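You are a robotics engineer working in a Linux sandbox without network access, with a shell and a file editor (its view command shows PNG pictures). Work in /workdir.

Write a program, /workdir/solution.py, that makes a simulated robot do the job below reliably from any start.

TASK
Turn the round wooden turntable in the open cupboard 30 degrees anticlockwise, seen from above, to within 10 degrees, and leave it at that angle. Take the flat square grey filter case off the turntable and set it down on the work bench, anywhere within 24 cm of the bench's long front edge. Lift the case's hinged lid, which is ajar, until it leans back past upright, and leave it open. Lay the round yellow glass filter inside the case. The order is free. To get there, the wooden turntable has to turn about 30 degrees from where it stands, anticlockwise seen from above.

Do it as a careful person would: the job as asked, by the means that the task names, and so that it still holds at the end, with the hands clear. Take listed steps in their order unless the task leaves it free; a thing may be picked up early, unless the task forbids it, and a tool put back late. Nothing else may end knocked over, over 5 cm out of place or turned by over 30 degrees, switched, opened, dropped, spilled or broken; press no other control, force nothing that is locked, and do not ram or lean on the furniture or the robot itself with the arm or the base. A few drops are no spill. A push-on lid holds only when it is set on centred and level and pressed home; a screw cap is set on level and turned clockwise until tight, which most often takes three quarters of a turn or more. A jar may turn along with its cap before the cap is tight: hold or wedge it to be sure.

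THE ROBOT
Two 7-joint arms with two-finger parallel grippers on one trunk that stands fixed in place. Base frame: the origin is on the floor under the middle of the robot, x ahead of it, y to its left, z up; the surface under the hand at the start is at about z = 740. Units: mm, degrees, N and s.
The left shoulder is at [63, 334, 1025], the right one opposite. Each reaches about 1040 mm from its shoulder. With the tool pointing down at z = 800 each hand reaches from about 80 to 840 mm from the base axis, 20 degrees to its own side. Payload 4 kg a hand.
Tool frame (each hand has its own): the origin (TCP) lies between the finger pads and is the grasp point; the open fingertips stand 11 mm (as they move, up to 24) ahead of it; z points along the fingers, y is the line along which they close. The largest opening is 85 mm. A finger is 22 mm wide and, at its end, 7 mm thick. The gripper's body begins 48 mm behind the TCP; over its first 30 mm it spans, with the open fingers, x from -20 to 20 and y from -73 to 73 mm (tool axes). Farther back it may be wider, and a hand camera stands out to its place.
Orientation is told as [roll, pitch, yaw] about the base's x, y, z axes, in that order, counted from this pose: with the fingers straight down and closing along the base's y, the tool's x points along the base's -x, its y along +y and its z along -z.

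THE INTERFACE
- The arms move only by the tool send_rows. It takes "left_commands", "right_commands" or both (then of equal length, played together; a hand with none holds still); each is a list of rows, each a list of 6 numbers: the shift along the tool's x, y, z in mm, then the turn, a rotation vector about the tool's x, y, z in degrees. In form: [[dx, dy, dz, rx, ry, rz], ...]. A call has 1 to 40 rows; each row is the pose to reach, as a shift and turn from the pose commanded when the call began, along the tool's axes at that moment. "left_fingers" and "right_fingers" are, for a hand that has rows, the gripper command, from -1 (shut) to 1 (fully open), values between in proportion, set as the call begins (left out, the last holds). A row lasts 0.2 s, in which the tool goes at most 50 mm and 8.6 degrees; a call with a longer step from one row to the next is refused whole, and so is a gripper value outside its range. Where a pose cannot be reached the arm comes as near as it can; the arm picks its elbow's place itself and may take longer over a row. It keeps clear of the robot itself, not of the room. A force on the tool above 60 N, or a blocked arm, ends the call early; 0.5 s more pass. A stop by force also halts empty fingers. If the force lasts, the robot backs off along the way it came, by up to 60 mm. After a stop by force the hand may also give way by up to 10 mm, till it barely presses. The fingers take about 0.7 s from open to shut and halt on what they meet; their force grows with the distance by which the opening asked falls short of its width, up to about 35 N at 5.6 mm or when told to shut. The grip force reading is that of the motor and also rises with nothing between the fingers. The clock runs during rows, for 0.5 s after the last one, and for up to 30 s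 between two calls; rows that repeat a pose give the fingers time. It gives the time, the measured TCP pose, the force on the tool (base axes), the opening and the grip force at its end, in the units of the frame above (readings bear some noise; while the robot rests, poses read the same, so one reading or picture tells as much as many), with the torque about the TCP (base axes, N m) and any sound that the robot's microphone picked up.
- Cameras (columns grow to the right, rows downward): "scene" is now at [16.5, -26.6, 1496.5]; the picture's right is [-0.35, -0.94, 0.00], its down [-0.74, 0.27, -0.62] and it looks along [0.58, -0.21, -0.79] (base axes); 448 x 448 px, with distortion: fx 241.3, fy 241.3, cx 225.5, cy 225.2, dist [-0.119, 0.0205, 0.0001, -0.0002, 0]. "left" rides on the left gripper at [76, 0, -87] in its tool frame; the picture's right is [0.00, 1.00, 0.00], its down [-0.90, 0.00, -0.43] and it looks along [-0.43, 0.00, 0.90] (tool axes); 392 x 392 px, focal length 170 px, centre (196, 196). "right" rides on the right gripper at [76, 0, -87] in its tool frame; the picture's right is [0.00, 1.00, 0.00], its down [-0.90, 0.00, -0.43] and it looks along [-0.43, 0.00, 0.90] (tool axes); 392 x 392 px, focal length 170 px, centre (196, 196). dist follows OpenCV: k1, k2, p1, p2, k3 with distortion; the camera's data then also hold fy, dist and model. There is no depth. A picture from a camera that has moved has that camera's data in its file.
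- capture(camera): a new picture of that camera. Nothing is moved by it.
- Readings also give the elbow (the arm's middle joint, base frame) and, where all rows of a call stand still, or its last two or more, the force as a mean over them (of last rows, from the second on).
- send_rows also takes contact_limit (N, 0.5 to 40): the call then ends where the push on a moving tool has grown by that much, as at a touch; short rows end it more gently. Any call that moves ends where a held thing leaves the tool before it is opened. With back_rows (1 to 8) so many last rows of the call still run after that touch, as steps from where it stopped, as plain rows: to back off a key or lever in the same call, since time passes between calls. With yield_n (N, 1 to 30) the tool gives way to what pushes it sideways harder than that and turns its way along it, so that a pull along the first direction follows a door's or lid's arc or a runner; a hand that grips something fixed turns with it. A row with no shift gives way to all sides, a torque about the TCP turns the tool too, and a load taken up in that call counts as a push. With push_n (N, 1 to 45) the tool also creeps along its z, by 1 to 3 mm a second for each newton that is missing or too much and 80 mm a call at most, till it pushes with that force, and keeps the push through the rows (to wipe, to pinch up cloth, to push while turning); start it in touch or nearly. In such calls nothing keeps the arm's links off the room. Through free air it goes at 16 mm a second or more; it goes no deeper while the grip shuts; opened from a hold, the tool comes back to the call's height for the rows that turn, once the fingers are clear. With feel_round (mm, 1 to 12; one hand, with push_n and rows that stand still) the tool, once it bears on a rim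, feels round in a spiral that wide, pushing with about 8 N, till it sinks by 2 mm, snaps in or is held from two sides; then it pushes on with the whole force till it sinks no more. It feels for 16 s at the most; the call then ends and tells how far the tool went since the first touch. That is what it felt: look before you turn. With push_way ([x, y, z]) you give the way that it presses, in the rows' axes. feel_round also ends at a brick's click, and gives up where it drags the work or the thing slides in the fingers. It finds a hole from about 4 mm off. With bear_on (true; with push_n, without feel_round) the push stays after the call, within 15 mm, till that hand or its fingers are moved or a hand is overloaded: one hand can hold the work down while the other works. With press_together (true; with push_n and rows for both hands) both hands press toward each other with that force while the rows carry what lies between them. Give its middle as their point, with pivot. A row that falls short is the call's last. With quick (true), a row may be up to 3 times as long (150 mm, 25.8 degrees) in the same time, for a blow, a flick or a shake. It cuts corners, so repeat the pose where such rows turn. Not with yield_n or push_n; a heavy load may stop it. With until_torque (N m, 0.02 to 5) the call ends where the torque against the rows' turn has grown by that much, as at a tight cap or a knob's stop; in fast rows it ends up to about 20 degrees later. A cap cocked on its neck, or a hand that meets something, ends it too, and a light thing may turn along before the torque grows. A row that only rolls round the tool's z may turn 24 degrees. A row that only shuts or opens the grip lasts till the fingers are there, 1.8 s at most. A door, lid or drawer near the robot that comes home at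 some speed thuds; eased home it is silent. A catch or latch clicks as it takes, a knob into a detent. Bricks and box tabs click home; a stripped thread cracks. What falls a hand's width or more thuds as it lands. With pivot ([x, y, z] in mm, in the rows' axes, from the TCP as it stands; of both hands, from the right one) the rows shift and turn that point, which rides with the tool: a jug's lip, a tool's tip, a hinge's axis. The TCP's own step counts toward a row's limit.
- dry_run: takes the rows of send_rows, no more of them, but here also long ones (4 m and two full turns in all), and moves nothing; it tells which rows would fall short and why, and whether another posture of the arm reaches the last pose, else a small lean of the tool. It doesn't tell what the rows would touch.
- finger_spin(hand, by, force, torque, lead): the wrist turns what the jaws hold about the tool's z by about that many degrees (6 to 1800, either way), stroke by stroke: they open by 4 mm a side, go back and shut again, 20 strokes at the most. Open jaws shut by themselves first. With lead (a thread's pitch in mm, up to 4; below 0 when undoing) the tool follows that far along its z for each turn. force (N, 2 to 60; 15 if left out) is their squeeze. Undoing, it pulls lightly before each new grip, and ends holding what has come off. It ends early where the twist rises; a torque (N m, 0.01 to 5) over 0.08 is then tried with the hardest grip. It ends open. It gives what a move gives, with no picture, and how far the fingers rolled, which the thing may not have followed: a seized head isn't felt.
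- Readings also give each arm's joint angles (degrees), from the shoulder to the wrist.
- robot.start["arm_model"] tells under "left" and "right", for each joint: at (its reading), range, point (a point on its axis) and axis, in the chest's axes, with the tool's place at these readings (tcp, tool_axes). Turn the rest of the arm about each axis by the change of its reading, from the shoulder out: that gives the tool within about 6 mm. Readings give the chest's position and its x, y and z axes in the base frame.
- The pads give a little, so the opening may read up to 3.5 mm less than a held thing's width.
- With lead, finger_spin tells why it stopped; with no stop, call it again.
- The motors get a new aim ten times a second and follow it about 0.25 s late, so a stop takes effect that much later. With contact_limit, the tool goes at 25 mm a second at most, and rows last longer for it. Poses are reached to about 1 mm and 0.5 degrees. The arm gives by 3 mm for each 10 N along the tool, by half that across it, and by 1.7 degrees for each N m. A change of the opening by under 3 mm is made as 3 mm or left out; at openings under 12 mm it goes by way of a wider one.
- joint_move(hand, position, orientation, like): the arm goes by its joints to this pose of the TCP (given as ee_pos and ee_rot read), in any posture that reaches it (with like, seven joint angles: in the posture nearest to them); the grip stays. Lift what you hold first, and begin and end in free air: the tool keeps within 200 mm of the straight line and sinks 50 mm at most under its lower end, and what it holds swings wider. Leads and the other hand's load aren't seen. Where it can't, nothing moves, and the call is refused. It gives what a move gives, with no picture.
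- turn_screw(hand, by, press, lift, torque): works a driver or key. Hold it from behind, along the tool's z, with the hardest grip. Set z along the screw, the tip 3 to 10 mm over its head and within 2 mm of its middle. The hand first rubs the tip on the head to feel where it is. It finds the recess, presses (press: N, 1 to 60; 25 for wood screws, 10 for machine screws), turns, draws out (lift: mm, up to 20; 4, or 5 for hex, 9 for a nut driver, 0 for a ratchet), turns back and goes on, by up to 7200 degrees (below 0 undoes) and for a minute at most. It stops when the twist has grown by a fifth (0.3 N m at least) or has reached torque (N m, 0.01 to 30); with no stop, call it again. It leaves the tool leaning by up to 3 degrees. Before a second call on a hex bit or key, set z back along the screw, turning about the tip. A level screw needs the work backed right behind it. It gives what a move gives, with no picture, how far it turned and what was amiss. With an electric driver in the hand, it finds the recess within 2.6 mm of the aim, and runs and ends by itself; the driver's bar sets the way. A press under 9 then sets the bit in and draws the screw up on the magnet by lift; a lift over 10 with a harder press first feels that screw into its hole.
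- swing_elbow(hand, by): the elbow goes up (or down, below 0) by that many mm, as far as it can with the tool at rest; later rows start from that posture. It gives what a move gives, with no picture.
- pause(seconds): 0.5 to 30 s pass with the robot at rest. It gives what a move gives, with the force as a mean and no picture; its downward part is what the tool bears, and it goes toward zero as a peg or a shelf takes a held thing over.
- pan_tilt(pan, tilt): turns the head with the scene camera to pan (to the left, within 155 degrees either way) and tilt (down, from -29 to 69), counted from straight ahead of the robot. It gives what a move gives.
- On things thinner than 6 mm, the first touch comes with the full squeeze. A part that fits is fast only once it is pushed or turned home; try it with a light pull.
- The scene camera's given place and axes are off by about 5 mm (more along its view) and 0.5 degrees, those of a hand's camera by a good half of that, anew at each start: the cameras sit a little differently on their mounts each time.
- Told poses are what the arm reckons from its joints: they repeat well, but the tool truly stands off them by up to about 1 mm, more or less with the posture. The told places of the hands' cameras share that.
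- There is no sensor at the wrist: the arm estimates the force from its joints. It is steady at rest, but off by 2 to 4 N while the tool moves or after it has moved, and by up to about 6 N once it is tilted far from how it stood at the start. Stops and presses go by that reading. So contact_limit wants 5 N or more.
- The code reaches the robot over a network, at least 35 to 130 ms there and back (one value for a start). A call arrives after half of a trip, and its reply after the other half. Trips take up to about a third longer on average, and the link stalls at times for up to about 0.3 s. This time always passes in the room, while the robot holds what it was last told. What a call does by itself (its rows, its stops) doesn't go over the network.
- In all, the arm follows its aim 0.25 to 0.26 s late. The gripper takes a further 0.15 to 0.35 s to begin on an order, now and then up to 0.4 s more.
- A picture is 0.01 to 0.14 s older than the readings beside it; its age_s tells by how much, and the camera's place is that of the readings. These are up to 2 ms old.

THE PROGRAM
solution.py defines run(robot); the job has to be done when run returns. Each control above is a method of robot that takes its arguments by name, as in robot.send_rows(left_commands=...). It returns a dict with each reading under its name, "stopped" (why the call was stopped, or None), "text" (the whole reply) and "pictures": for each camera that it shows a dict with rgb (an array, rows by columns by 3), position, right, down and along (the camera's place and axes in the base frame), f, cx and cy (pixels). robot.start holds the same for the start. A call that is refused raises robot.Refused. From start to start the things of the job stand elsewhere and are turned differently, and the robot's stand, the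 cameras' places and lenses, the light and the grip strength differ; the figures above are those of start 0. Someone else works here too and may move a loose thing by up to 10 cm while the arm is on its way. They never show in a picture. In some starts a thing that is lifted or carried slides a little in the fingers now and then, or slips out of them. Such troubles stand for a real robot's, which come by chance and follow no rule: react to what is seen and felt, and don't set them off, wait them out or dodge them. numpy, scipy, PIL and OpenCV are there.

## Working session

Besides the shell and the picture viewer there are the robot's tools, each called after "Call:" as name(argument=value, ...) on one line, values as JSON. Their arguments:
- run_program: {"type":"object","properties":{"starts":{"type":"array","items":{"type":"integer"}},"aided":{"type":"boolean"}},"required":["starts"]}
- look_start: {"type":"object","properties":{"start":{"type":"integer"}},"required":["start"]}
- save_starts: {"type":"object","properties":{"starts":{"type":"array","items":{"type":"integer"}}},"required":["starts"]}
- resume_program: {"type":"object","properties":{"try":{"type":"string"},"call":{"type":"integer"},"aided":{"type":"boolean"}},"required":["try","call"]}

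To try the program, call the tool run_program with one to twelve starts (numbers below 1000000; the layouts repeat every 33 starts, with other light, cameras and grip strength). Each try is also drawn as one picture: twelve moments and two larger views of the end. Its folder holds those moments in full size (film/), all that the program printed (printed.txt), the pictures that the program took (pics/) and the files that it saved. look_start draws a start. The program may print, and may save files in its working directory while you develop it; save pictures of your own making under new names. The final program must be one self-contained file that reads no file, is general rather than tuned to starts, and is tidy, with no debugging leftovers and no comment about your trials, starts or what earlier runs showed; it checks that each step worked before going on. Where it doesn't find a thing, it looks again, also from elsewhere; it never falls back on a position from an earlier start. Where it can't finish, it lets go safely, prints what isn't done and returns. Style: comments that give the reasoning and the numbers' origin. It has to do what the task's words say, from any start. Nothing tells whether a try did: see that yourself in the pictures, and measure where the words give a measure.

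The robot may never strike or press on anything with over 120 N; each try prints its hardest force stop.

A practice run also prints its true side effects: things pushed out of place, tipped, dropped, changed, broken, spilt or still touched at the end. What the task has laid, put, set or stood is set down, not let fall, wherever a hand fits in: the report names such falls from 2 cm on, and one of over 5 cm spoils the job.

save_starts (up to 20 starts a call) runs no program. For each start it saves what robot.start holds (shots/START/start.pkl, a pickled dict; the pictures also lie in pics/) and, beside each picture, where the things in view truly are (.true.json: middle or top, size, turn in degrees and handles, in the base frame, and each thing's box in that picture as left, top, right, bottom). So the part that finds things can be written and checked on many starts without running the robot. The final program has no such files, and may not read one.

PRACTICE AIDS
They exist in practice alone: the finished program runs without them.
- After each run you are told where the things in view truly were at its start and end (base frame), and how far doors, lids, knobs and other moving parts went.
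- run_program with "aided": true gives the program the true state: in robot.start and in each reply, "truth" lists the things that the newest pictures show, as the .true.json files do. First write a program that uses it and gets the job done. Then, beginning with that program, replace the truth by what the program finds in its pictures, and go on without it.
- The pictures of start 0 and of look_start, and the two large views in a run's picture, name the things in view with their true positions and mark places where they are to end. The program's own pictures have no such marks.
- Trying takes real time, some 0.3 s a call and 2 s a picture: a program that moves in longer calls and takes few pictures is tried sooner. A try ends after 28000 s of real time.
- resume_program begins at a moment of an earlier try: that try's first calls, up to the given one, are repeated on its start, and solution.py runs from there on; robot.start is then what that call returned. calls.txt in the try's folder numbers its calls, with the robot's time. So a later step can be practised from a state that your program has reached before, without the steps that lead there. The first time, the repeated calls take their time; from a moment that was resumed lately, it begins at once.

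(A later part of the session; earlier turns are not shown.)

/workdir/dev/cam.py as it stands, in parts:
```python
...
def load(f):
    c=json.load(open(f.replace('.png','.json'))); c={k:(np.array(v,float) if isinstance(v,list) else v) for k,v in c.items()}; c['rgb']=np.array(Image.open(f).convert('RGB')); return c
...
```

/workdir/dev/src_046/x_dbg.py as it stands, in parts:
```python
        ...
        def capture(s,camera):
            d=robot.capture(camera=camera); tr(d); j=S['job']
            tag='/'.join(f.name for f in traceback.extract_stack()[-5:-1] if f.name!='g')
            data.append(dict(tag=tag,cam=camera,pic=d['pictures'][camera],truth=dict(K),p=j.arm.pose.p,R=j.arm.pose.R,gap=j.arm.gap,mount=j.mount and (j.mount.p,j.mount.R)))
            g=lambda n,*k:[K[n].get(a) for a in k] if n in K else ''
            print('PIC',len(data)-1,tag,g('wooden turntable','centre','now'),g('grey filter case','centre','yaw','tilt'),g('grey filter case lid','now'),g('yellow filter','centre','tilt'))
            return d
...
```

View /workdir/runs/046_start213/film.png

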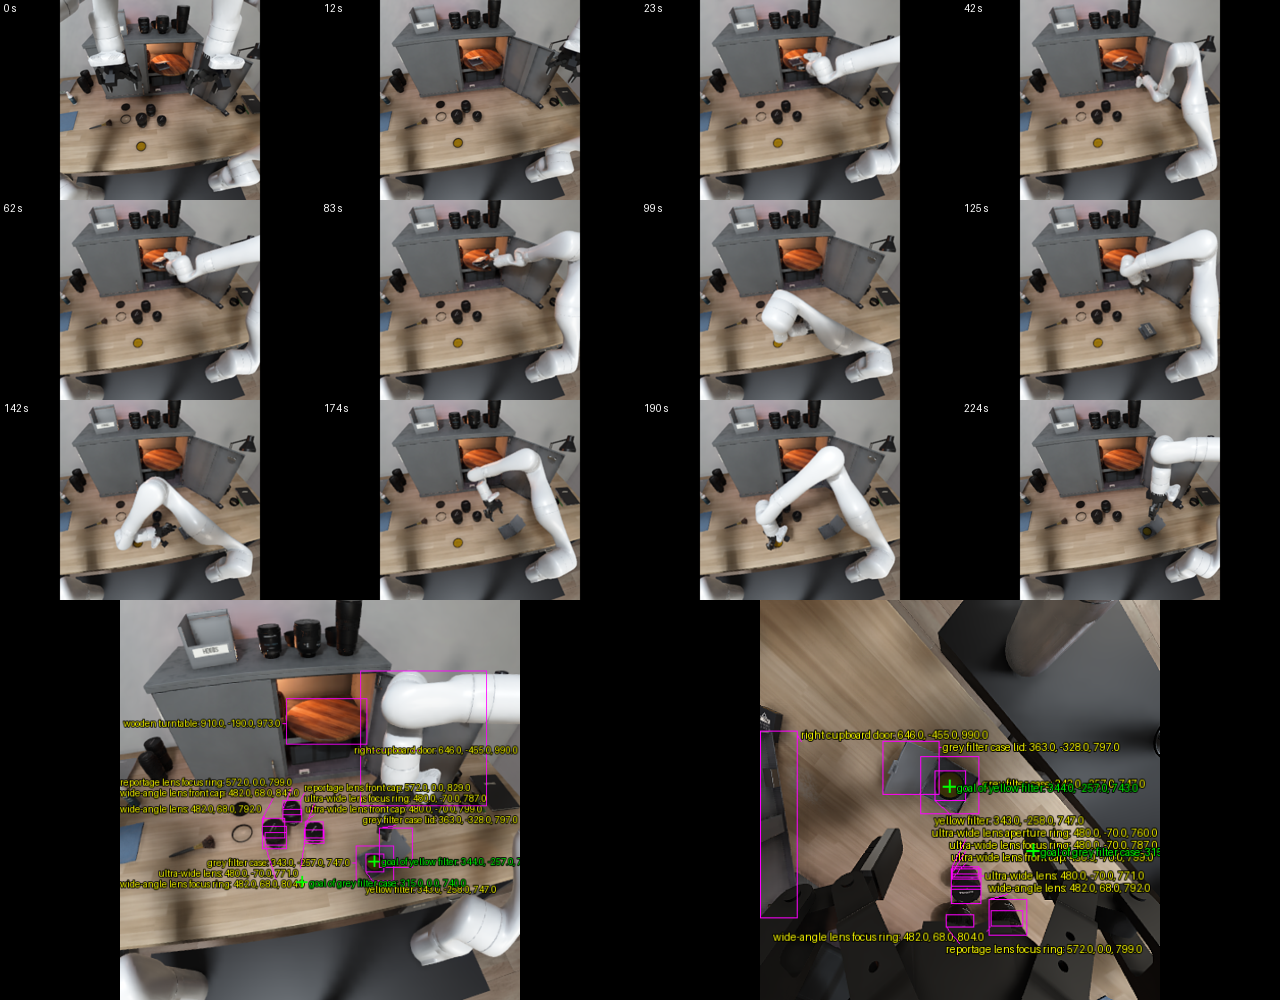

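```bash
cd /workdir && dev/build.sh dbg && cat dev/src/x_dbg.py && cat dev/F.sh
```

```text
ATTR? get
ATTR? pop
1799 solution.py

_run = run
def run(robot):
    import contextlib,traceback,pickle,time,sys,io
    np.set_printoptions(precision=1,suppress=True,linewidth=200)
    G=globals(); data=[]; K={}; S={}; t0=time.process_time(); out=sys.stdout; notes=[]
    def tr(d):
        for t in d.get('truth',[]): K[t['name']+('_top' if 'top' in t else '')]=t
    tr(robot.start)
    def fmt(x):
        if isinstance(x,Case): return f'Case({x.pose.p} f{x.facing:.1f} l{x.lid:.1f})'
        if isinstance(x,Pose): return f'Pose({x.p})'
        if isinstance(x,Plan): return f'Plan({x.way[0].p} z{x.way[0].R[:,2]} q{x.posture.round()} sp{x.spare:.0f})'
        if isinstance(x,tuple): return ' '.join(map(fmt,x))
        if isinstance(x,(float,np.floating)): return f'{x:.2f}'
        return str(x)[:150]
    def trace(owner,name,extra=None):
        f=owner[name] if isinstance(owner,dict) else getattr(owner,name)
        def g(*a,**k):
            r=f(*a,**k); print(f'  [{time.process_time()-t0:.0f}]',name,fmt(r),extra(*a,**k) if extra else ''); return r
        owner.__setitem__(name,g) if isinstance(owner,dict) else setattr(owner,name,g)
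    for n in ('camera_mount','search_case','fit_turntable','grain_direction','find_filter','find_bench_edge'): trace(G,n)
    st=lambda a,*_,**k:f"t{a.reading['clock']} {a.pose.p} gap {a.gap} F{a.reading[a.side+'_wrist_force']} q{a.posture.round()} {a.reading.get('sound','')}"
    trace(Arm,'plan'); trace(Arm,'travel',st); trace(Arm,'feel',st); trace(Arm,'lower')
    cc=Job.confirm_case; fc=G['fit_case']
    def cc2(j,*w):
        trace(G,'fit_case')
        try: return cc(j,*w)
        finally: G['fit_case']=fc
    Job.confirm_case=cc2
    for n in ('handy_angle','plan_carrying'): trace(Job,n)
    trace(Job,'look_at_table',lambda j,*a,**k:f'turned {j.turned:.1f}')
    init=Job.__init__
    def init2(j,r): init(j,r); S['job']=j
    Job.__init__=init2
    class R:
        def __getattr__(s,n): return getattr(robot,n)
        def joint_move(s,**k):
            a=S['job'].arm; t=a.reading['clock']
            try: d=robot.joint_move(**k)
            except robot.Refused as e:
                print('  [] JM REFUSED',np.round(k['position']),'from',a.posture.round(),'like',np.round(k['like'])); raise
            q=np.array(d['right_joint angles']); print('  [] JM',np.round(k['position']),'like',np.round(k['like']),'off',(q-k['like']).round(),'dt',round(d['clock']-t,1),'FAR' if np.abs(q-k['like']).max()>15 else '')
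            return d
        def capture(s,camera):
            d=robot.capture(camera=camera); tr(d); j=S['job']
            tag='/'.join(f.name for f in traceback.extract_stack()[-5:-1] if f.name!='g')
            data.append(dict(tag=tag,cam=camera,pic=d['pictures'][camera],truth=dict(K),p=j.arm.pose.p,R=j.arm.pose.R,gap=j.arm.gap,mount=j.mount and (j.mount.p,j.mount.R)))
            g=lambda n,*k:[K[n].get(a) for a in k] if n in K else ''
            print('PIC',len(data)-1,tag,g('wooden turntable','centre','now'),g('grey filter case','centre','yaw','tilt'),g('grey filter case lid','now'),g('yellow filter','centre','tilt'))
            return d
    with open('log.txt','w') as f, contextlib.redirect_stdout(f):
        try: _run(R())
        except Exception: traceback.print_exc(file=f)
    pickle.dump(data,open('data.pkl','wb'))
    print(''.join(l for l in open('log.txt') if not l.startswith(('  [','PIC')))[-1500:])
#!/bin/bash
grep -v '^  \[\] JM\|plan ' /workdir/runs/$1/log.txt | sed 's/(right hand).* t\([0-9]\)/ t\1/; s/ q\[[^]]*\]//; s/\.0\([],]\)/\1/g; s/  */ /g; s/ None / /; s/view_from\///; s/\/hand_view//' | cut -c1-160
```

Call:
run_program(starts=[213], aided=true)

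```text
start 213: the program ran to its end; ended at 415 s after 189 calls; force stops 0; side effects: none; picture: runs/047_start213/film.png
truly, at the start (base frame, mm): wooden turntable middle [910.0, -190.0, 973.0], turned to -0.0 degrees (shut 0.0, open 360.0); grey filter case middle [854.0, -118.0, 990.0], turned -72.0 degrees; bench front strip top [315.0, 0.0, 740.0], turned -90.0 degrees; grey filter case lid middle [859.0, -117.0, 1020.0], turned to 24.6 degrees (shut 0.0, open 125.0); yellow filter middle [321.0, 82.0, 743.0], turned -117.0 degrees; grey filter case top [855.0, -118.0, 986.0], turned -72.0 degrees; wide-angle lens front cap middle [482.0, 68.0, 841.0], turned -70.0 degrees; wide-angle lens focus ring middle [482.0, 68.0, 804.0], turned to 0.0 degrees (shut 0.0, open 120.0); wide-angle lens middle [482.0, 68.0, 792.0], turned -70.0 degrees; reportage lens front cap middle [572.0, 0.0, 829.0], turned -82.0 degrees
truly, at the end (base frame, mm): wooden turntable middle [910.0, -190.0, 973.0], turned to 31.8 degrees (shut 0.0, open 360.0); grey filter case middle [344.0, -208.0, 747.0], turned -167.0 degrees; bench front strip top [315.0, 0.0, 740.0], turned -90.0 degrees; grey filter case lid middle [361.0, -280.0, 797.0], turned to 118.6 degrees (shut 0.0, open 125.0); yellow filter middle [344.0, -208.0, 747.0], turned -120.0 degrees; grey filter case top [344.0, -209.0, 743.0], turned -167.0 degrees; ultra-wide lens front cap middle [480.0, -70.0, 799.0], turned -115.0 degrees; ultra-wide lens focus ring middle [480.0, -70.0, 787.0], turned to 0.0 degrees (shut 0.0, open 120.0); ultra-wide lens middle [480.0, -70.0, 771.0], turned -115.0 degrees; right cupboard door middle [646.0, -455.0, 990.0], turned to 128.0 degrees (shut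 0.0, open 128.0); wide-angle lens front cap middle [482.0, 68.0, 841.0], turned -70.0 degrees; reportage lens front cap middle [572.0, 0.0, 829.0], turned -82.0 degrees; wide-angle lens focus ring middle [482.0, 68.0, 804.0], turned to 0.0 degrees (shut 0.0, open 120.0); reportage lens focus ring middle [572.0, 0.0, 799.0], turned to 0.0 degrees (shut 0.0, open 120.0); wide-angle lens middle [482.0, 68.0, 792.0], turned -70.0 degrees; reportage lens middle [572.0, 0.0, 786.0], turned -82.0 degrees
truly, parts that move: wooden turntable turns from 0 (shut) to 360 (open) degrees: -0 at the start, -0 to 31.8 on the way, 31.8 at the end; grey filter case lid turns from 0 (shut) to 125 (open) degrees: 24.6 at the start, 21.4 to 118.9 on the way, 118.6 at the end; wide-angle lens focus ring turns from 0 (shut) to 120 (open) degrees: 0 at the start, 0 to 0 on the way, 0 at the end; right cupboard door turns from 0 (shut) to 128 (open) degrees: 128 at the start, 128 to 128 on the way, 128 at the end; cupboard wing latch turns from 0 (shut) to 90 (open) degrees: 90 at the start, 90 to 90 on the way, 90 at the end; telephoto lens aperture ring turns from 0 (shut) to 51 (open) degrees: 0 at the start, 0 to 0 on the way, 0 at the end; portrait lens focus ring turns from 0 (shut) to 120 (open) degrees: 0 at the start, 0 to 0 on the way, 0 at the end; macro lens aperture ring turns from 0 (shut) to 60 (open) degrees: 0 at the start, 0 to 0 on the way, 0 at the end
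setting the case on the bench: stopped in row 1 (right hand): the held thing left the tool; the commanded pose is now the measured one
setting the case on the bench: stopped in row 40 (right hand): the held thing left the tool; the commanded pose is now the measured one
setting the case on the bench: the case is no longer where it was
Done: turntable at 32 degrees, lid at 120 degrees.
```

```bash
cd /workdir && cat > solution.py <<'E'
import pickle
def run(robot):
    s=robot.start
    print({k:s[k] for k in s if k.startswith('right') or k in('stopped','clock','sound')})
    robot.capture(camera='scene'); robot.capture(camera='right')
E
for n in 062 066 070 078; do python -c "
import json;d=json.load(open('runs/046_start213/pics/${n}_right.json'));print('$n',d['position'],d['along'])"; done
```

```text
062 [428.1, -201.4, 944.6] [-0.2036, -0.1465, -0.968]
066 [621.8, -170.6, 1182.3] [0.567, 0.0013, -0.8238]
070 [425.2, -200.1, 944.6] [-0.2009, -0.1444, -0.9689]
078 [251.1, -88.6, 857.7] [0.6264, -0.6907, -0.3615]
```

Call:
resume_program(try="046_start213", call=46)

```text
start 213: the program ran to its end; ended at 111 s after 2 calls; force stops 0; side effects: none; picture: runs/048_start213/film.png
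truly, at the start (base frame, mm): wooden turntable middle [910.0, -190.0, 973.0], turned to -0.0 degrees (shut 0.0, open 360.0); grey filter case middle [854.0, -118.0, 990.0], turned -72.0 degrees; bench front strip top [315.0, 0.0, 740.0], turned -90.0 degrees; grey filter case lid middle [859.0, -117.0, 1020.0], turned to 24.6 degrees (shut 0.0, open 125.0); yellow filter middle [321.0, 82.0, 743.0], turned -117.0 degrees; grey filter case top [855.0, -118.0, 986.0], turned -72.0 degrees; wide-angle lens front cap middle [482.0, 68.0, 841.0], turned -70.0 degrees; wide-angle lens focus ring middle [482.0, 68.0, 804.0], turned to 0.0 degrees (shut 0.0, open 120.0); wide-angle lens middle [482.0, 68.0, 792.0], turned -70.0 degrees; reportage lens front cap middle [572.0, 0.0, 829.0], turned -82.0 degrees
truly, at the end (base frame, mm): wooden turntable middle [910.0, -190.0, 973.0], turned to 29.8 degrees (shut 0.0, open 360.0); grey filter case middle [344.0, -257.0, 747.0], turned -165.0 degrees; bench front strip top [315.0, 0.0, 740.0], turned -90.0 degrees; grey filter case lid middle [345.0, -262.0, 776.0], turned to 24.4 degrees (shut 0.0, open 125.0); yellow filter middle [321.0, 82.0, 743.0], turned -117.0 degrees; grey filter case top [344.0, -258.0, 743.0], turned -165.0 degrees; ultra-wide lens front cap middle [480.0, -70.0, 799.0], turned -115.0 degrees; ultra-wide lens focus ring middle [480.0, -70.0, 787.0], turned to 0.0 degrees (shut 0.0, open 120.0); ultra-wide lens middle [480.0, -70.0, 771.0], turned -115.0 degrees; reportage lens front cap middle [572.0, 0.0, 829.0], turned -82.0 degrees; reportage lens focus ring middle [572.0, 0.0, 799.0], turned to 0.0 degrees (shut 0.0, open 120.0); reportage lens middle [572.0, 0.0, 786.0], turned -82.0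 degrees; wide-angle lens front cap middle [482.0, 68.0, 841.0], turned -70.0 degrees; wide-angle lens focus ring middle [482.0, 68.0, 804.0], turned to 0.0 degrees (shut 0.0, open 120.0); wide-angle lens middle [482.0, 68.0, 792.0], turned -70.0 degrees; right cupboard door middle [646.0, -455.0, 990.0], turned to 128.0 degrees (shut 0.0, open 128.0)
truly, parts that move: wooden turntable turns from 0 (shut) to 360 (open) degrees: -0 at the start, -0 to 29.8 on the way, 29.8 at the end; grey filter case lid turns from 0 (shut) to 125 (open) degrees: 24.6 at the start, 24.4 to 24.6 on the way, 24.4 at the end; wide-angle lens focus ring turns from 0 (shut) to 120 (open) degrees: 0 at the start, 0 to 0 on the way, 0 at the end; right cupboard door turns from 0 (shut) to 128 (open) degrees: 128 at the start, 128 to 128 on the way, 128 at the end; telephoto lens aperture ring turns from 0 (shut) to 51 (open) degrees: 0 at the start, 0 to 0 on the way, 0 at the end; portrait lens focus ring turns from 0 (shut) to 120 (open) degrees: 0 at the start, 0 to 0 on the way, 0 at the end; macro lens aperture ring turns from 0 (shut) to 60 (open) degrees: 0 at the start, 0 to 0 on the way, 0 at the end; left cupboard door turns from 0 (shut) to 125 (open) degrees: 0 at the start, 0 to 0 on the way, 0 at the end
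{'stopped': None, 'clock': 110.7, 'right_ee_pos': [429.8, -200.6, 829.3], 'right_ee_rot': [-0.2, 40.1, 34.8], 'right_wrist_force': [0.0, 1.4, -1.6], 'right_torque': [-0.31, 0.28, 0.06], 'right_finger_gap': 85.1, 'right_grasp_force': 0.0, 'right_joint angles': [10.1, 58.9, -29.3, 74.1, -155.7, -94.4, -8.5], 'right_elbow': [414.0, -272.9, 1245.2]}
```

Call:
resume_program(try="046_start213", call=48)

```text
start 213: the program ran to its end; ended at 118 s after 2 calls; force stops 0; side effects: none; picture: runs/049_start213/film.png
truly, at the start (base frame, mm): wooden turntable middle [910.0, -190.0, 973.0], turned to -0.0 degrees (shut 0.0, open 360.0); grey filter case middle [854.0, -118.0, 990.0], turned -72.0 degrees; bench front strip top [315.0, 0.0, 740.0], turned -90.0 degrees; grey filter case lid middle [859.0, -117.0, 1020.0], turned to 24.6 degrees (shut 0.0, open 125.0); yellow filter middle [321.0, 82.0, 743.0], turned -117.0 degrees; grey filter case top [855.0, -118.0, 986.0], turned -72.0 degrees; wide-angle lens front cap middle [482.0, 68.0, 841.0], turned -70.0 degrees; wide-angle lens focus ring middle [482.0, 68.0, 804.0], turned to 0.0 degrees (shut 0.0, open 120.0); wide-angle lens middle [482.0, 68.0, 792.0], turned -70.0 degrees; reportage lens front cap middle [572.0, 0.0, 829.0], turned -82.0 degrees
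truly, at the end (base frame, mm): wooden turntable middle [910.0, -190.0, 973.0], turned to 29.8 degrees (shut 0.0, open 360.0); grey filter case middle [344.0, -257.0, 747.0], turned -165.0 degrees; bench front strip top [315.0, 0.0, 740.0], turned -90.0 degrees; grey filter case lid middle [345.0, -262.0, 776.0], turned to 24.4 degrees (shut 0.0, open 125.0); yellow filter middle [321.0, 82.0, 743.0], turned -117.0 degrees; right cupboard door middle [646.0, -455.0, 990.0], turned to 128.0 degrees (shut 0.0, open 128.0); ultra-wide lens front cap middle [480.0, -70.0, 799.0], turned -115.0 degrees; ultra-wide lens focus ring middle [480.0, -70.0, 787.0], turned to 0.0 degrees (shut 0.0, open 120.0); ultra-wide lens middle [480.0, -70.0, 771.0], turned -115.0 degrees; reportage lens front cap middle [572.0, 0.0, 829.0], turned -82.0 degrees; reportage lens focus ring middle [572.0, 0.0, 799.0], turned to 0.0 degrees (shut 0.0, open 120.0); reportage lens middle [572.0, 0.0, 786.0], turned -82.0 degrees; nylon gear bag middle [936.0, -158.0, 821.0]; wide-angle lens front cap middle [482.0, 68.0, 841.0], turned -70.0 degrees; camera battery middle [506.0, -591.0, 750.0], turned -70.0 degrees; wide-angle lens focus ring middle [482.0, 68.0, 804.0], turned to 0.0 degrees (shut 0.0, open 120.0)
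truly, parts that move: wooden turntable turns from 0 (shut) to 360 (open) degrees: -0 at the start, -0 to 29.8 on the way, 29.8 at the end; grey filter case lid turns from 0 (shut) to 125 (open) degrees: 24.6 at the start, 24.4 to 24.6 on the way, 24.4 at the end; wide-angle lens focus ring turns from 0 (shut) to 120 (open) degrees: 0 at the start, 0 to 0 on the way, 0 at the end; ultra-wide lens focus ring turns from 0 (shut) to 120 (open) degrees: 0 at the start, 0 to 0 on the way, 0 at the end; reportage lens focus ring turns from 0 (shut) to 120 (open) degrees: 0 at the start, 0 to 0 on the way, 0 at the end; right cupboard door turns from 0 (shut) to 128 (open) degrees: 128 at the start, 128 to 128 on the way, 128 at the end
{'stopped': None, 'clock': 118.1, 'right_ee_pos': [604.1, -269.0, 905.8], 'right_ee_rot': [-16.6, 26.7, 92.4], 'right_wrist_force': [0.1, -0.3, -1.7], 'right_torque': [-0.07, -0.01, -0.12], 'right_finger_gap': 85.1, 'right_grasp_force': 0.0, 'right_joint angles': [-1.9, 42.6, -41.3, 92.4, -115.4, -69.0, 31.6], 'right_elbow': [341.0, -345.9, 1337.2]}
```

Call:
resume_program(try="046_start213", call=49)

```text
start 213: the program ran to its end; ended at 121 s after 2 calls; force stops 0; side effects: none; picture: runs/050_start213/film.png
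truly, at the start (base frame, mm): wooden turntable middle [910.0, -190.0, 973.0], turned to -0.0 degrees (shut 0.0, open 360.0); grey filter case middle [854.0, -118.0, 990.0], turned -72.0 degrees; bench front strip top [315.0, 0.0, 740.0], turned -90.0 degrees; grey filter case lid middle [859.0, -117.0, 1020.0], turned to 24.6 degrees (shut 0.0, open 125.0); yellow filter middle [321.0, 82.0, 743.0], turned -117.0 degrees; grey filter case top [855.0, -118.0, 986.0], turned -72.0 degrees; wide-angle lens front cap middle [482.0, 68.0, 841.0], turned -70.0 degrees; wide-angle lens focus ring middle [482.0, 68.0, 804.0], turned to 0.0 degrees (shut 0.0, open 120.0); wide-angle lens middle [482.0, 68.0, 792.0], turned -70.0 degrees; reportage lens front cap middle [572.0, 0.0, 829.0], turned -82.0 degrees
truly, at the end (base frame, mm): wooden turntable middle [910.0, -190.0, 973.0], turned to 29.8 degrees (shut 0.0, open 360.0); grey filter case middle [344.0, -257.0, 747.0], turned -165.0 degrees; bench front strip top [315.0, 0.0, 740.0], turned -90.0 degrees; grey filter case lid middle [345.0, -262.0, 776.0], turned to 24.4 degrees (shut 0.0, open 125.0); yellow filter middle [321.0, 82.0, 743.0], turned -117.0 degrees; rear lens cap middle [880.0, -120.0, 1242.0], turned -90.0 degrees; rear lens cap middle [880.0, -250.0, 1242.0], turned -90.0 degrees; right cupboard door middle [646.0, -455.0, 990.0], turned to 128.0 degrees (shut 0.0, open 128.0); telephoto lens aperture ring middle [880.0, -250.0, 1256.0], turned to 0.0 degrees (shut 0.0, open 51.0); reportage lens front cap middle [572.0, 0.0, 829.0], turned -82.0 degrees; portrait lens middle [880.0, -120.0, 1286.0], turned -90.0 degrees; portrait lens focus ring middle [880.0, -120.0, 1311.0], turned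 to 0.0 degrees (shut 0.0, open 120.0); reportage lens focus ring middle [572.0, 0.0, 799.0], turned to 0.0 degrees (shut 0.0, open 120.0); rear lens cap middle [900.0, 0.0, 1242.0], turned -90.0 degrees; ultra-wide lens front cap middle [480.0, -70.0, 799.0], turned -115.0 degrees; telephoto lens middle [880.0, -250.0, 1315.0], turned -90.0 degrees
truly, parts that move: wooden turntable turns from 0 (shut) to 360 (open) degrees: -0 at the start, -0 to 29.8 on the way, 29.8 at the end; grey filter case lid turns from 0 (shut) to 125 (open) degrees: 24.6 at the start, 24.4 to 24.6 on the way, 24.4 at the end; wide-angle lens focus ring turns from 0 (shut) to 120 (open) degrees: 0 at the start, 0 to 0 on the way, 0 at the end; ultra-wide lens focus ring turns from 0 (shut) to 120 (open) degrees: 0 at the start, 0 to 0 on the way, 0 at the end; reportage lens focus ring turns from 0 (shut) to 120 (open) degrees: 0 at the start, 0 to 0 on the way, 0 at the end; right cupboard door turns from 0 (shut) to 128 (open) degrees: 128 at the start, 128 to 128 on the way, 128 at the end; telephoto lens aperture ring turns from 0 (shut) to 51 (open) degrees: 0 at the start, 0 to 0 on the way, 0 at the end; portrait lens focus ring turns from 0 (shut) to 120 (open) degrees: 0 at the start, 0 to 0 on the way, 0 at the end
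{'stopped': None, 'clock': 121.0, 'right_ee_pos': [658.3, -170.6, 1072.9], 'right_ee_rot': [0.2, 60.0, -179.6], 'right_wrist_force': [-1.4, -2.4, 0.2], 'right_torque': [0.04, 0.18, 0.36], 'right_finger_gap': 85.1, 'right_grasp_force': 0.0, 'right_joint angles': [-12.0, 25.3, -50.8, 111.2, -73.5, -42.1, 69.2], 'right_elbow': [230.0, -373.9, 1407.2]}
```

Call:
resume_program(try="046_start213", call=51)

```text
start 213: the program ran to its end; ended at 125 s after 2 calls; force stops 0; side effects: none; picture: runs/051_start213/film.png
truly, at the start (base frame, mm): wooden turntable middle [910.0, -190.0, 973.0], turned to -0.0 degrees (shut 0.0, open 360.0); grey filter case middle [854.0, -118.0, 990.0], turned -72.0 degrees; bench front strip top [315.0, 0.0, 740.0], turned -90.0 degrees; grey filter case lid middle [859.0, -117.0, 1020.0], turned to 24.6 degrees (shut 0.0, open 125.0); yellow filter middle [321.0, 82.0, 743.0], turned -117.0 degrees; grey filter case top [855.0, -118.0, 986.0], turned -72.0 degrees; wide-angle lens front cap middle [482.0, 68.0, 841.0], turned -70.0 degrees; wide-angle lens focus ring middle [482.0, 68.0, 804.0], turned to 0.0 degrees (shut 0.0, open 120.0); wide-angle lens middle [482.0, 68.0, 792.0], turned -70.0 degrees; reportage lens front cap middle [572.0, 0.0, 829.0], turned -82.0 degrees
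truly, at the end (base frame, mm): wooden turntable middle [910.0, -190.0, 973.0], turned to 29.8 degrees (shut 0.0, open 360.0); grey filter case middle [344.0, -257.0, 747.0], turned -165.0 degrees; bench front strip top [315.0, 0.0, 740.0], turned -90.0 degrees; grey filter case lid middle [345.0, -262.0, 776.0], turned to 24.4 degrees (shut 0.0, open 125.0); yellow filter middle [321.0, 82.0, 743.0], turned -117.0 degrees; right cupboard door middle [646.0, -455.0, 990.0], turned to 128.0 degrees (shut 0.0, open 128.0); ultra-wide lens front cap middle [480.0, -70.0, 799.0], turned -115.0 degrees; ultra-wide lens focus ring middle [480.0, -70.0, 787.0], turned to 0.0 degrees (shut 0.0, open 120.0); ultra-wide lens middle [480.0, -70.0, 771.0], turned -115.0 degrees; reportage lens front cap middle [572.0, 0.0, 829.0], turned -82.0 degrees; reportage lens focus ring middle [572.0, 0.0, 799.0], turned to 0.0 degrees (shut 0.0, open 120.0); reportage lens middle [572.0, 0.0, 786.0], turned -82.0 degrees; nylon gear bag middle [936.0, -158.0, 821.0]; wide-angle lens front cap middle [482.0, 68.0, 841.0], turned -70.0 degrees; wide-angle lens focus ring middle [482.0, 68.0, 804.0], turned to 0.0 degrees (shut 0.0, open 120.0); wide-angle lens middle [482.0, 68.0, 792.0], turned -70.0 degrees
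truly, parts that move: wooden turntable turns from 0 (shut) to 360 (open) degrees: -0 at the start, -0 to 29.8 on the way, 29.8 at the end; grey filter case lid turns from 0 (shut) to 125 (open) degrees: 24.6 at the start, 24.4 to 24.6 on the way, 24.4 at the end; wide-angle lens focus ring turns from 0 (shut) to 120 (open) degrees: 0 at the start, 0 to 0 on the way, 0 at the end; ultra-wide lens focus ring turns from 0 (shut) to 120 (open) degrees: 0 at the start, 0 to 0 on the way, 0 at the end; reportage lens focus ring turns from 0 (shut) to 120 (open) degrees: 0 at the start, 0 to 0 on the way, 0 at the end; right cupboard door turns from 0 (shut) to 128 (open) degrees: 128 at the start, 128 to 128 on the way, 128 at the end; telephoto lens aperture ring turns from 0 (shut) to 51 (open) degrees: 0 at the start, 0 to 0 on the way, 0 at the end; portrait lens focus ring turns from 0 (shut) to 120 (open) degrees: 0 at the start, 0 to 0 on the way, 0 at the end
{'stopped': None, 'clock': 124.5, 'right_ee_pos': [610.4, -263.0, 909.8], 'right_ee_rot': [-19.2, 26.4, 91.1], 'right_wrist_force': [1.2, -1.1, 0.2], 'right_torque': [0.2, 0.05, 0.02], 'right_finger_gap': 85.1, 'right_grasp_force': 0.0, 'right_joint angles': [-1.5, 42.5, -41.8, 92.8, -113.5, -68.5, 29.0], 'right_elbow': [341.0, -343.9, 1338.2]}
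```

Call:
resume_program(try="046_start213", call=52)

```text
start 213: the program ran to its end; ended at 128 s after 2 calls; force stops 0; side effects: none; picture: runs/052_start213/film.png
truly, at the start (base frame, mm): wooden turntable middle [910.0, -190.0, 973.0], turned to -0.0 degrees (shut 0.0, open 360.0); grey filter case middle [854.0, -118.0, 990.0], turned -72.0 degrees; bench front strip top [315.0, 0.0, 740.0], turned -90.0 degrees; grey filter case lid middle [859.0, -117.0, 1020.0], turned to 24.6 degrees (shut 0.0, open 125.0); yellow filter middle [321.0, 82.0, 743.0], turned -117.0 degrees; grey filter case top [855.0, -118.0, 986.0], turned -72.0 degrees; wide-angle lens front cap middle [482.0, 68.0, 841.0], turned -70.0 degrees; wide-angle lens focus ring middle [482.0, 68.0, 804.0], turned to 0.0 degrees (shut 0.0, open 120.0); wide-angle lens middle [482.0, 68.0, 792.0], turned -70.0 degrees; reportage lens front cap middle [572.0, 0.0, 829.0], turned -82.0 degrees
truly, at the end (base frame, mm): wooden turntable middle [910.0, -190.0, 973.0], turned to 29.8 degrees (shut 0.0, open 360.0); grey filter case middle [344.0, -257.0, 747.0], turned -165.0 degrees; bench front strip top [315.0, 0.0, 740.0], turned -90.0 degrees; grey filter case lid middle [345.0, -262.0, 776.0], turned to 24.4 degrees (shut 0.0, open 125.0); yellow filter middle [321.0, 82.0, 743.0], turned -117.0 degrees; grey filter case top [344.0, -258.0, 743.0], turned -165.0 degrees; ultra-wide lens front cap middle [480.0, -70.0, 799.0], turned -115.0 degrees; ultra-wide lens focus ring middle [480.0, -70.0, 787.0], turned to 0.0 degrees (shut 0.0, open 120.0); ultra-wide lens middle [480.0, -70.0, 771.0], turned -115.0 degrees; reportage lens front cap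 middle [572.0, 0.0, 829.0], turned -82.0 degrees; reportage lens focus ring middle [572.0, 0.0, 799.0], turned to 0.0 degrees (shut 0.0, open 120.0); reportage lens middle [572.0, 0.0, 786.0], turned -82.0 degrees; wide-angle lens front cap middle [482.0, 68.0, 841.0], turned -70.0 degrees; wide-angle lens focus ring middle [482.0, 68.0, 804.0], turned to 0.0 degrees (shut 0.0, open 120.0); wide-angle lens middle [482.0, 68.0, 792.0], turned -70.0 degrees; right cupboard door middle [646.0, -455.0, 990.0], turned to 128.0 degrees (shut 0.0, open 128.0)
truly, parts that move: wooden turntable turns from 0 (shut) to 360 (open) degrees: -0 at the start, -0 to 29.8 on the way, 29.8 at the end; grey filter case lid turns from 0 (shut) to 125 (open) degrees: 24.6 at the start, 24.4 to 24.6 on the way, 24.4 at the end; wide-angle lens focus ring turns from 0 (shut) to 120 (open) degrees: 0 at the start, 0 to 0 on the way, 0 at the end; right cupboard door turns from 0 (shut) to 128 (open) degrees: 128 at the start, 128 to 128 on the way, 128 at the end; ultra-wide lens focus ring turns from 0 (shut) to 120 (open) degrees: 0 at the start, 0 to 0 on the way, 0 at the end; reportage lens focus ring turns from 0 (shut) to 120 (open) degrees: 0 at the start, 0 to 0 on the way, 0 at the end
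{'stopped': None, 'clock': 127.4, 'right_ee_pos': [427.1, -198.8, 829.5], 'right_ee_rot': [-0.2, 39.9, 35.0], 'right_wrist_force': [0.9, 0.3, -2.1], 'right_torque': [-0.18, 0.27, -0.1], 'right_finger_gap': 85.1, 'right_grasp_force': 0.0, 'right_joint angles': [8.3, 59.7, -33.7, 74.7, -153.1, -95.0, -11.2], 'right_elbow': [419.0, -283.9, 1240.2]}
```

```bash
cd /workdir && cat runs/046_start213/printed.txt; sed -n 80,99p runs/046_start213/calls.txt; for n in 080 092 093 095; do python -c "
import json;d=json.load(open('runs/046_start213/pics/${n}_right.json'));print('$n',d['position'],d['along'])"; done
```

```text
opening the lid: stopped (right hand): the arm was blocked (hand on something outside); the commanded pose is now the measured one
Done: turntable at 30 degrees, lid at 121 degrees.
80 189.9 s send_rows
81 190.0 s capture
82 192.1 s send_rows
83 192.1 s capture
84 194.1 s send_rows
85 195.6 s send_rows
86 199.1 s send_rows
87 199.2 s capture
88 204.0 s send_rows
89 206.2 s send_rows
90 207.4 s send_rows
91 209.0 s send_rows
92 210.4 s send_rows
93 212.5 s joint_move
94 214.6 s joint_move
95 214.7 s capture
96 219.3 s capture
97 221.5 s joint_move
98 223.7 s joint_move
080 [268.5, -156.3, 827.7] [0.6329, -0.6818, -0.367]
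092 [425.8, -200.1, 944.4] [-0.2054, -0.1449, -0.9679]
093 [425.7, -200.4, 944.6] [-0.2048, -0.144, -0.9682]
095 [425.7, -200.4, 944.6] [-0.2048, -0.144, -0.9682]
```

Call:
resume_program(try="046_start213", call=66)

```text
start 213: the program ran to its end; ended at 161 s after 2 calls; force stops 0; side effects: none; picture: runs/053_start213/film.png
truly, at the start (base frame, mm): wooden turntable middle [910.0, -190.0, 973.0], turned to -0.0 degrees (shut 0.0, open 360.0); grey filter case middle [854.0, -118.0, 990.0], turned -72.0 degrees; bench front strip top [315.0, 0.0, 740.0], turned -90.0 degrees; grey filter case lid middle [859.0, -117.0, 1020.0], turned to 24.6 degrees (shut 0.0, open 125.0); yellow filter middle [321.0, 82.0, 743.0], turned -117.0 degrees; grey filter case top [855.0, -118.0, 986.0], turned -72.0 degrees; wide-angle lens front cap middle [482.0, 68.0, 841.0], turned -70.0 degrees; wide-angle lens focus ring middle [482.0, 68.0, 804.0], turned to 0.0 degrees (shut 0.0, open 120.0); wide-angle lens middle [482.0, 68.0, 792.0], turned -70.0 degrees; reportage lens front cap middle [572.0, 0.0, 829.0], turned -82.0 degrees
truly, at the end (base frame, mm): wooden turntable middle [910.0, -190.0, 973.0], turned to 29.8 degrees (shut 0.0, open 360.0); grey filter case middle [343.0, -257.0, 747.0], turned -165.0 degrees; bench front strip top [315.0, 0.0, 740.0], turned -90.0 degrees; grey filter case lid middle [363.0, -328.0, 797.0], turned to 118.6 degrees (shut 0.0, open 125.0); yellow filter middle [321.0, 82.0, 743.0], turned -117.0 degrees; grey filter case top [344.0, -257.0, 743.0], turned -165.0 degrees; right cupboard door middle [646.0, -455.0, 990.0], turned to 128.0 degrees (shut 0.0, open 128.0); camera battery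 middle [506.0, -591.0, 750.0], turned -70.0 degrees; ultra-wide lens front cap middle [480.0, -70.0, 799.0], turned -115.0 degrees; ultra-wide lens focus ring middle [480.0, -70.0, 787.0], turned to 0.0 degrees (shut 0.0, open 120.0); ultra-wide lens middle [480.0, -70.0, 771.0], turned -115.0 degrees; ultra-wide lens aperture ring middle [480.0, -70.0, 760.0], turned to 0.0 degrees (shut 0.0, open 51.0); cupboard wing latch middle [540.0, -545.0, 1172.0], turned to 90.0 degrees (shut 0.0, open 90.0); rear lens cap middle [480.0, -70.0, 747.0], turned -115.0 degrees; small lens hood middle [515.0, -735.0, 757.0], turned -80.0 degrees; reportage lens front cap middle [572.0, 0.0, 829.0], turned -82.0 degrees
truly, parts that move: wooden turntable turns from 0 (shut) to 360 (open) degrees: -0 at the start, -0 to 29.8 on the way, 29.8 at the end; grey filter case lid turns from 0 (shut) to 125 (open) degrees: 24.6 at the start, 23 to 118.6 on the way, 118.6 at the end; wide-angle lens focus ring turns from 0 (shut) to 120 (open) degrees: 0 at the start, 0 to 0 on the way, 0 at the end; right cupboard door turns from 0 (shut) to 128 (open) degrees: 128 at the start, 128 to 128 on the way, 128 at the end; ultra-wide lens focus ring turns from 0 (shut) to 120 (open) degrees: 0 at the start, 0 to 0 on the way, 0 at the end; reportage lens focus ring turns from 0 (shut) to 120 (open) degrees: 0 at the start, 0 to 0 on the way, 0 at the end; cupboard wing latch turns from 0 (shut) to 90 (open) degrees: 90 at the start, 90 to 90 on the way, 90 at the end; ultra-wide lens aperture ring turns from 0 (shut) to 51 (open) degrees: 0 at the start, 0 to 0 on the way, 0 at the end
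{'stopped': None, 'clock': 160.5, 'right_ee_pos': [405.6, -374.9, 903.3], 'right_ee_rot': [28.4, -0.3, 15.2], 'right_wrist_force': [-0.9, -0.3, -1.0], 'right_mean force': [-0.88, -0.25, -0.98], 'right_torque': [0.16, -0.11, 0.01], 'right_finger_gap': 85.1, 'right_grasp_force': 0.0, 'right_joint angles': [-66.6, 48.9, -68.7, 104.3, -160.5, -65.1, 8.4], 'right_elbow': [175.9, -621.2, 1305.9], "right joints allow a turn about the tool's z of": [200.0, -220.0]}
```

Call:
resume_program(try="046_start213", call=67)

```text
start 213: the program ran to its end; ended at 163 s after 2 calls; force stops 0; side effects: none; picture: runs/054_start213/film.png
truly, at the start (base frame, mm): wooden turntable middle [910.0, -190.0, 973.0], turned to -0.0 degrees (shut 0.0, open 360.0); grey filter case middle [854.0, -118.0, 990.0], turned -72.0 degrees; bench front strip top [315.0, 0.0, 740.0], turned -90.0 degrees; grey filter case lid middle [859.0, -117.0, 1020.0], turned to 24.6 degrees (shut 0.0, open 125.0); yellow filter middle [321.0, 82.0, 743.0], turned -117.0 degrees; grey filter case top [855.0, -118.0, 986.0], turned -72.0 degrees; wide-angle lens front cap middle [482.0, 68.0, 841.0], turned -70.0 degrees; wide-angle lens focus ring middle [482.0, 68.0, 804.0], turned to 0.0 degrees (shut 0.0, open 120.0); wide-angle lens middle [482.0, 68.0, 792.0], turned -70.0 degrees; reportage lens front cap middle [572.0, 0.0, 829.0], turned -82.0 degrees
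truly, at the end (base frame, mm): wooden turntable middle [910.0, -190.0, 973.0], turned to 29.8 degrees (shut 0.0, open 360.0); grey filter case middle [343.0, -257.0, 747.0], turned -165.0 degrees; bench front strip top [315.0, 0.0, 740.0], turned -90.0 degrees; grey filter case lid middle [363.0, -328.0, 797.0], turned to 118.6 degrees (shut 0.0, open 125.0); yellow filter middle [321.0, 82.0, 743.0], turned -117.0 degrees; grey filter case top [344.0, -257.0, 743.0], turned -165.0 degrees; right cupboard door middle [646.0, -455.0, 990.0], turned to 128.0 degrees (shut 0.0, open 128.0); camera battery middle [506.0, -591.0, 750.0], turned -70.0 degrees; ultra-wide lens front cap middle [480.0, -70.0, 799.0], turned -115.0 degrees; ultra-wide lens focus ring middle [480.0, -70.0, 787.0], turned to 0.0 degrees (shut 0.0, open 120.0); ultra-wide lens middle [480.0, -70.0, 771.0], turned -115.0 degrees; ultra-wide lens aperture ring middle [480.0, -70.0, 760.0], turned to 0.0 degrees (shut 0.0, open 51.0); rear lens cap middle [480.0, -70.0, 747.0], turned -115.0 degrees; cupboard wing latch middle [540.0, -545.0, 1172.0], turned to 85.5 degrees (shut 0.0, open 90.0); reportage lens front cap middle [572.0, 0.0, 829.0], turned -82.0 degrees; reportage lens focus ring middle [572.0, 0.0, 799.0], turned to 0.0 degrees (shut 0.0, open 120.0)
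truly, parts that move: wooden turntable turns from 0 (shut) to 360 (open) degrees: -0 at the start, -0 to 29.8 on the way, 29.8 at the end; grey filter case lid turns from 0 (shut) to 125 (open) degrees: 24.6 at the start, 24.6 to 118.6 on the way, 118.6 at the end; wide-angle lens focus ring turns from 0 (shut) to 120 (open) degrees: 0 at the start, 0 to 0 on the way, 0 at the end; right cupboard door turns from 0 (shut) to 128 (open) degrees: 128 at the start, 128 to 128 on the way, 128 at the end; ultra-wide lens focus ring turns from 0 (shut) to 120 (open) degrees: 0 at the start, 0 to 0 on the way, 0 at the end; ultra-wide lens aperture ring turns from 0 (shut) to 51 (open) degrees: 0 at the start, 0 to 0 on the way, 0 at the end; cupboard wing latch turns from 0 (shut) to 90 (open) degrees: 90 at the start, 85.5 to 90 on the way, 85.5 at the end; reportage lens focus ring turns from 0 (shut) to 120 (open) degrees: 0 at the start, 0 to 0 on the way, 0 at the end
{'stopped': 'stopped (right hand): the arm was blocked (hand on something outside); the commanded pose is now the measured one', 'clock': 163.0, 'right_ee_pos': [400.3, -351.1, 891.7], 'right_ee_rot': [28.7, 4.1, 18.6], 'right_wrist_force': [-0.4, -1.4, 0.7], 'right_torque': [0.36, 0.06, -0.03], 'right_finger_gap': 85.1, 'right_grasp_force': 0.0, 'right_joint angles': [-59.9, 50.1, -66.3, 103.4, -159.9, -67.2, 5.7], 'right_elbow': [212.0, -610.9, 1299.2]}
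```

Call:
resume_program(try="046_start213", call=68)

```text
start 213: the program ran to its end; ended at 165 s after 2 calls; force stops 0; side effects: none; picture: runs/055_start213/film.png
truly, at the start (base frame, mm): wooden turntable middle [910.0, -190.0, 973.0], turned to -0.0 degrees (shut 0.0, open 360.0); grey filter case middle [854.0, -118.0, 990.0], turned -72.0 degrees; bench front strip top [315.0, 0.0, 740.0], turned -90.0 degrees; grey filter case lid middle [859.0, -117.0, 1020.0], turned to 24.6 degrees (shut 0.0, open 125.0); yellow filter middle [321.0, 82.0, 743.0], turned -117.0 degrees; grey filter case top [855.0, -118.0, 986.0], turned -72.0 degrees; wide-angle lens front cap middle [482.0, 68.0, 841.0], turned -70.0 degrees; wide-angle lens focus ring middle [482.0, 68.0, 804.0], turned to 0.0 degrees (shut 0.0, open 120.0); wide-angle lens middle [482.0, 68.0, 792.0], turned -70.0 degrees; reportage lens front cap middle [572.0, 0.0, 829.0], turned -82.0 degrees
truly, at the end (base frame, mm): wooden turntable middle [910.0, -190.0, 973.0], turned to 29.8 degrees (shut 0.0, open 360.0); grey filter case middle [343.0, -257.0, 747.0], turned -165.0 degrees; bench front strip top [315.0, 0.0, 740.0], turned -90.0 degrees; grey filter case lid middle [363.0, -328.0, 797.0], turned to 118.6 degrees (shut 0.0, open 125.0); yellow filter middle [321.0, 82.0, 743.0], turned -117.0 degrees; grey filter case top [344.0, -257.0, 743.0], turned -165.0 degrees; ultra-wide lens front cap middle [480.0, -70.0, 799.0], turned -115.0 degrees; ultra-wide lens focus ring middle [480.0, -70.0, 787.0], turned to 0.0 degrees (shut 0.0, open 120.0); ultra-wide lens middle [480.0, -70.0, 771.0], turned -115.0 degrees; ultra-wide lens aperture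 ring middle [480.0, -70.0, 760.0], turned to 0.0 degrees (shut 0.0, open 51.0); rear lens cap middle [480.0, -70.0, 747.0], turned -115.0 degrees; right cupboard door middle [646.0, -455.0, 990.0], turned to 128.0 degrees (shut 0.0, open 128.0); camera battery middle [506.0, -591.0, 750.0], turned -70.0 degrees; reportage lens front cap middle [572.0, 0.0, 829.0], turned -82.0 degrees; reportage lens focus ring middle [572.0, 0.0, 799.0], turned to 0.0 degrees (shut 0.0, open 120.0); reportage lens middle [572.0, 0.0, 786.0], turned -82.0 degrees
truly, parts that move: wooden turntable turns from 0 (shut) to 360 (open) degrees: -0 at the start, -0 to 29.8 on the way, 29.8 at the end; grey filter case lid turns from 0 (shut) to 125 (open) degrees: 24.6 at the start, 24.6 to 118.6 on the way, 118.6 at the end; wide-angle lens focus ring turns from 0 (shut) to 120 (open) degrees: 0 at the start, 0 to 0 on the way, 0 at the end; right cupboard door turns from 0 (shut) to 128 (open) degrees: 128 at the start, 128 to 128 on the way, 128 at the end; ultra-wide lens focus ring turns from 0 (shut) to 120 (open) degrees: 0 at the start, 0 to 0 on the way, 0 at the end; ultra-wide lens aperture ring turns from 0 (shut) to 51 (open) degrees: 0 at the start, 0 to 0 on the way, 0 at the end; cupboard wing latch turns from 0 (shut) to 90 (open) degrees: 90 at the start, 85.5 to 90 on the way, 85.5 at the end; reportage lens focus ring turns from 0 (shut) to 120 (open) degrees: 0 at the start, 0 to 0 on the way, 0 at the end
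{'stopped': None, 'clock': 164.5, 'right_ee_pos': [373.5, -305.2, 911.2], 'right_ee_rot': [26.6, 8.1, 19.5], 'right_wrist_force': [-0.4, 0.2, -1.4], 'right_torque': [0.15, -0.03, -0.07], 'right_finger_gap': 85.1, 'right_grasp_force': 0.0, 'right_joint angles': [-54.9, 44.8, -67.7, 107.2, -162.9, -67.1, -1.1], 'right_elbow': [220.0, -573.9, 1328.2]}
```

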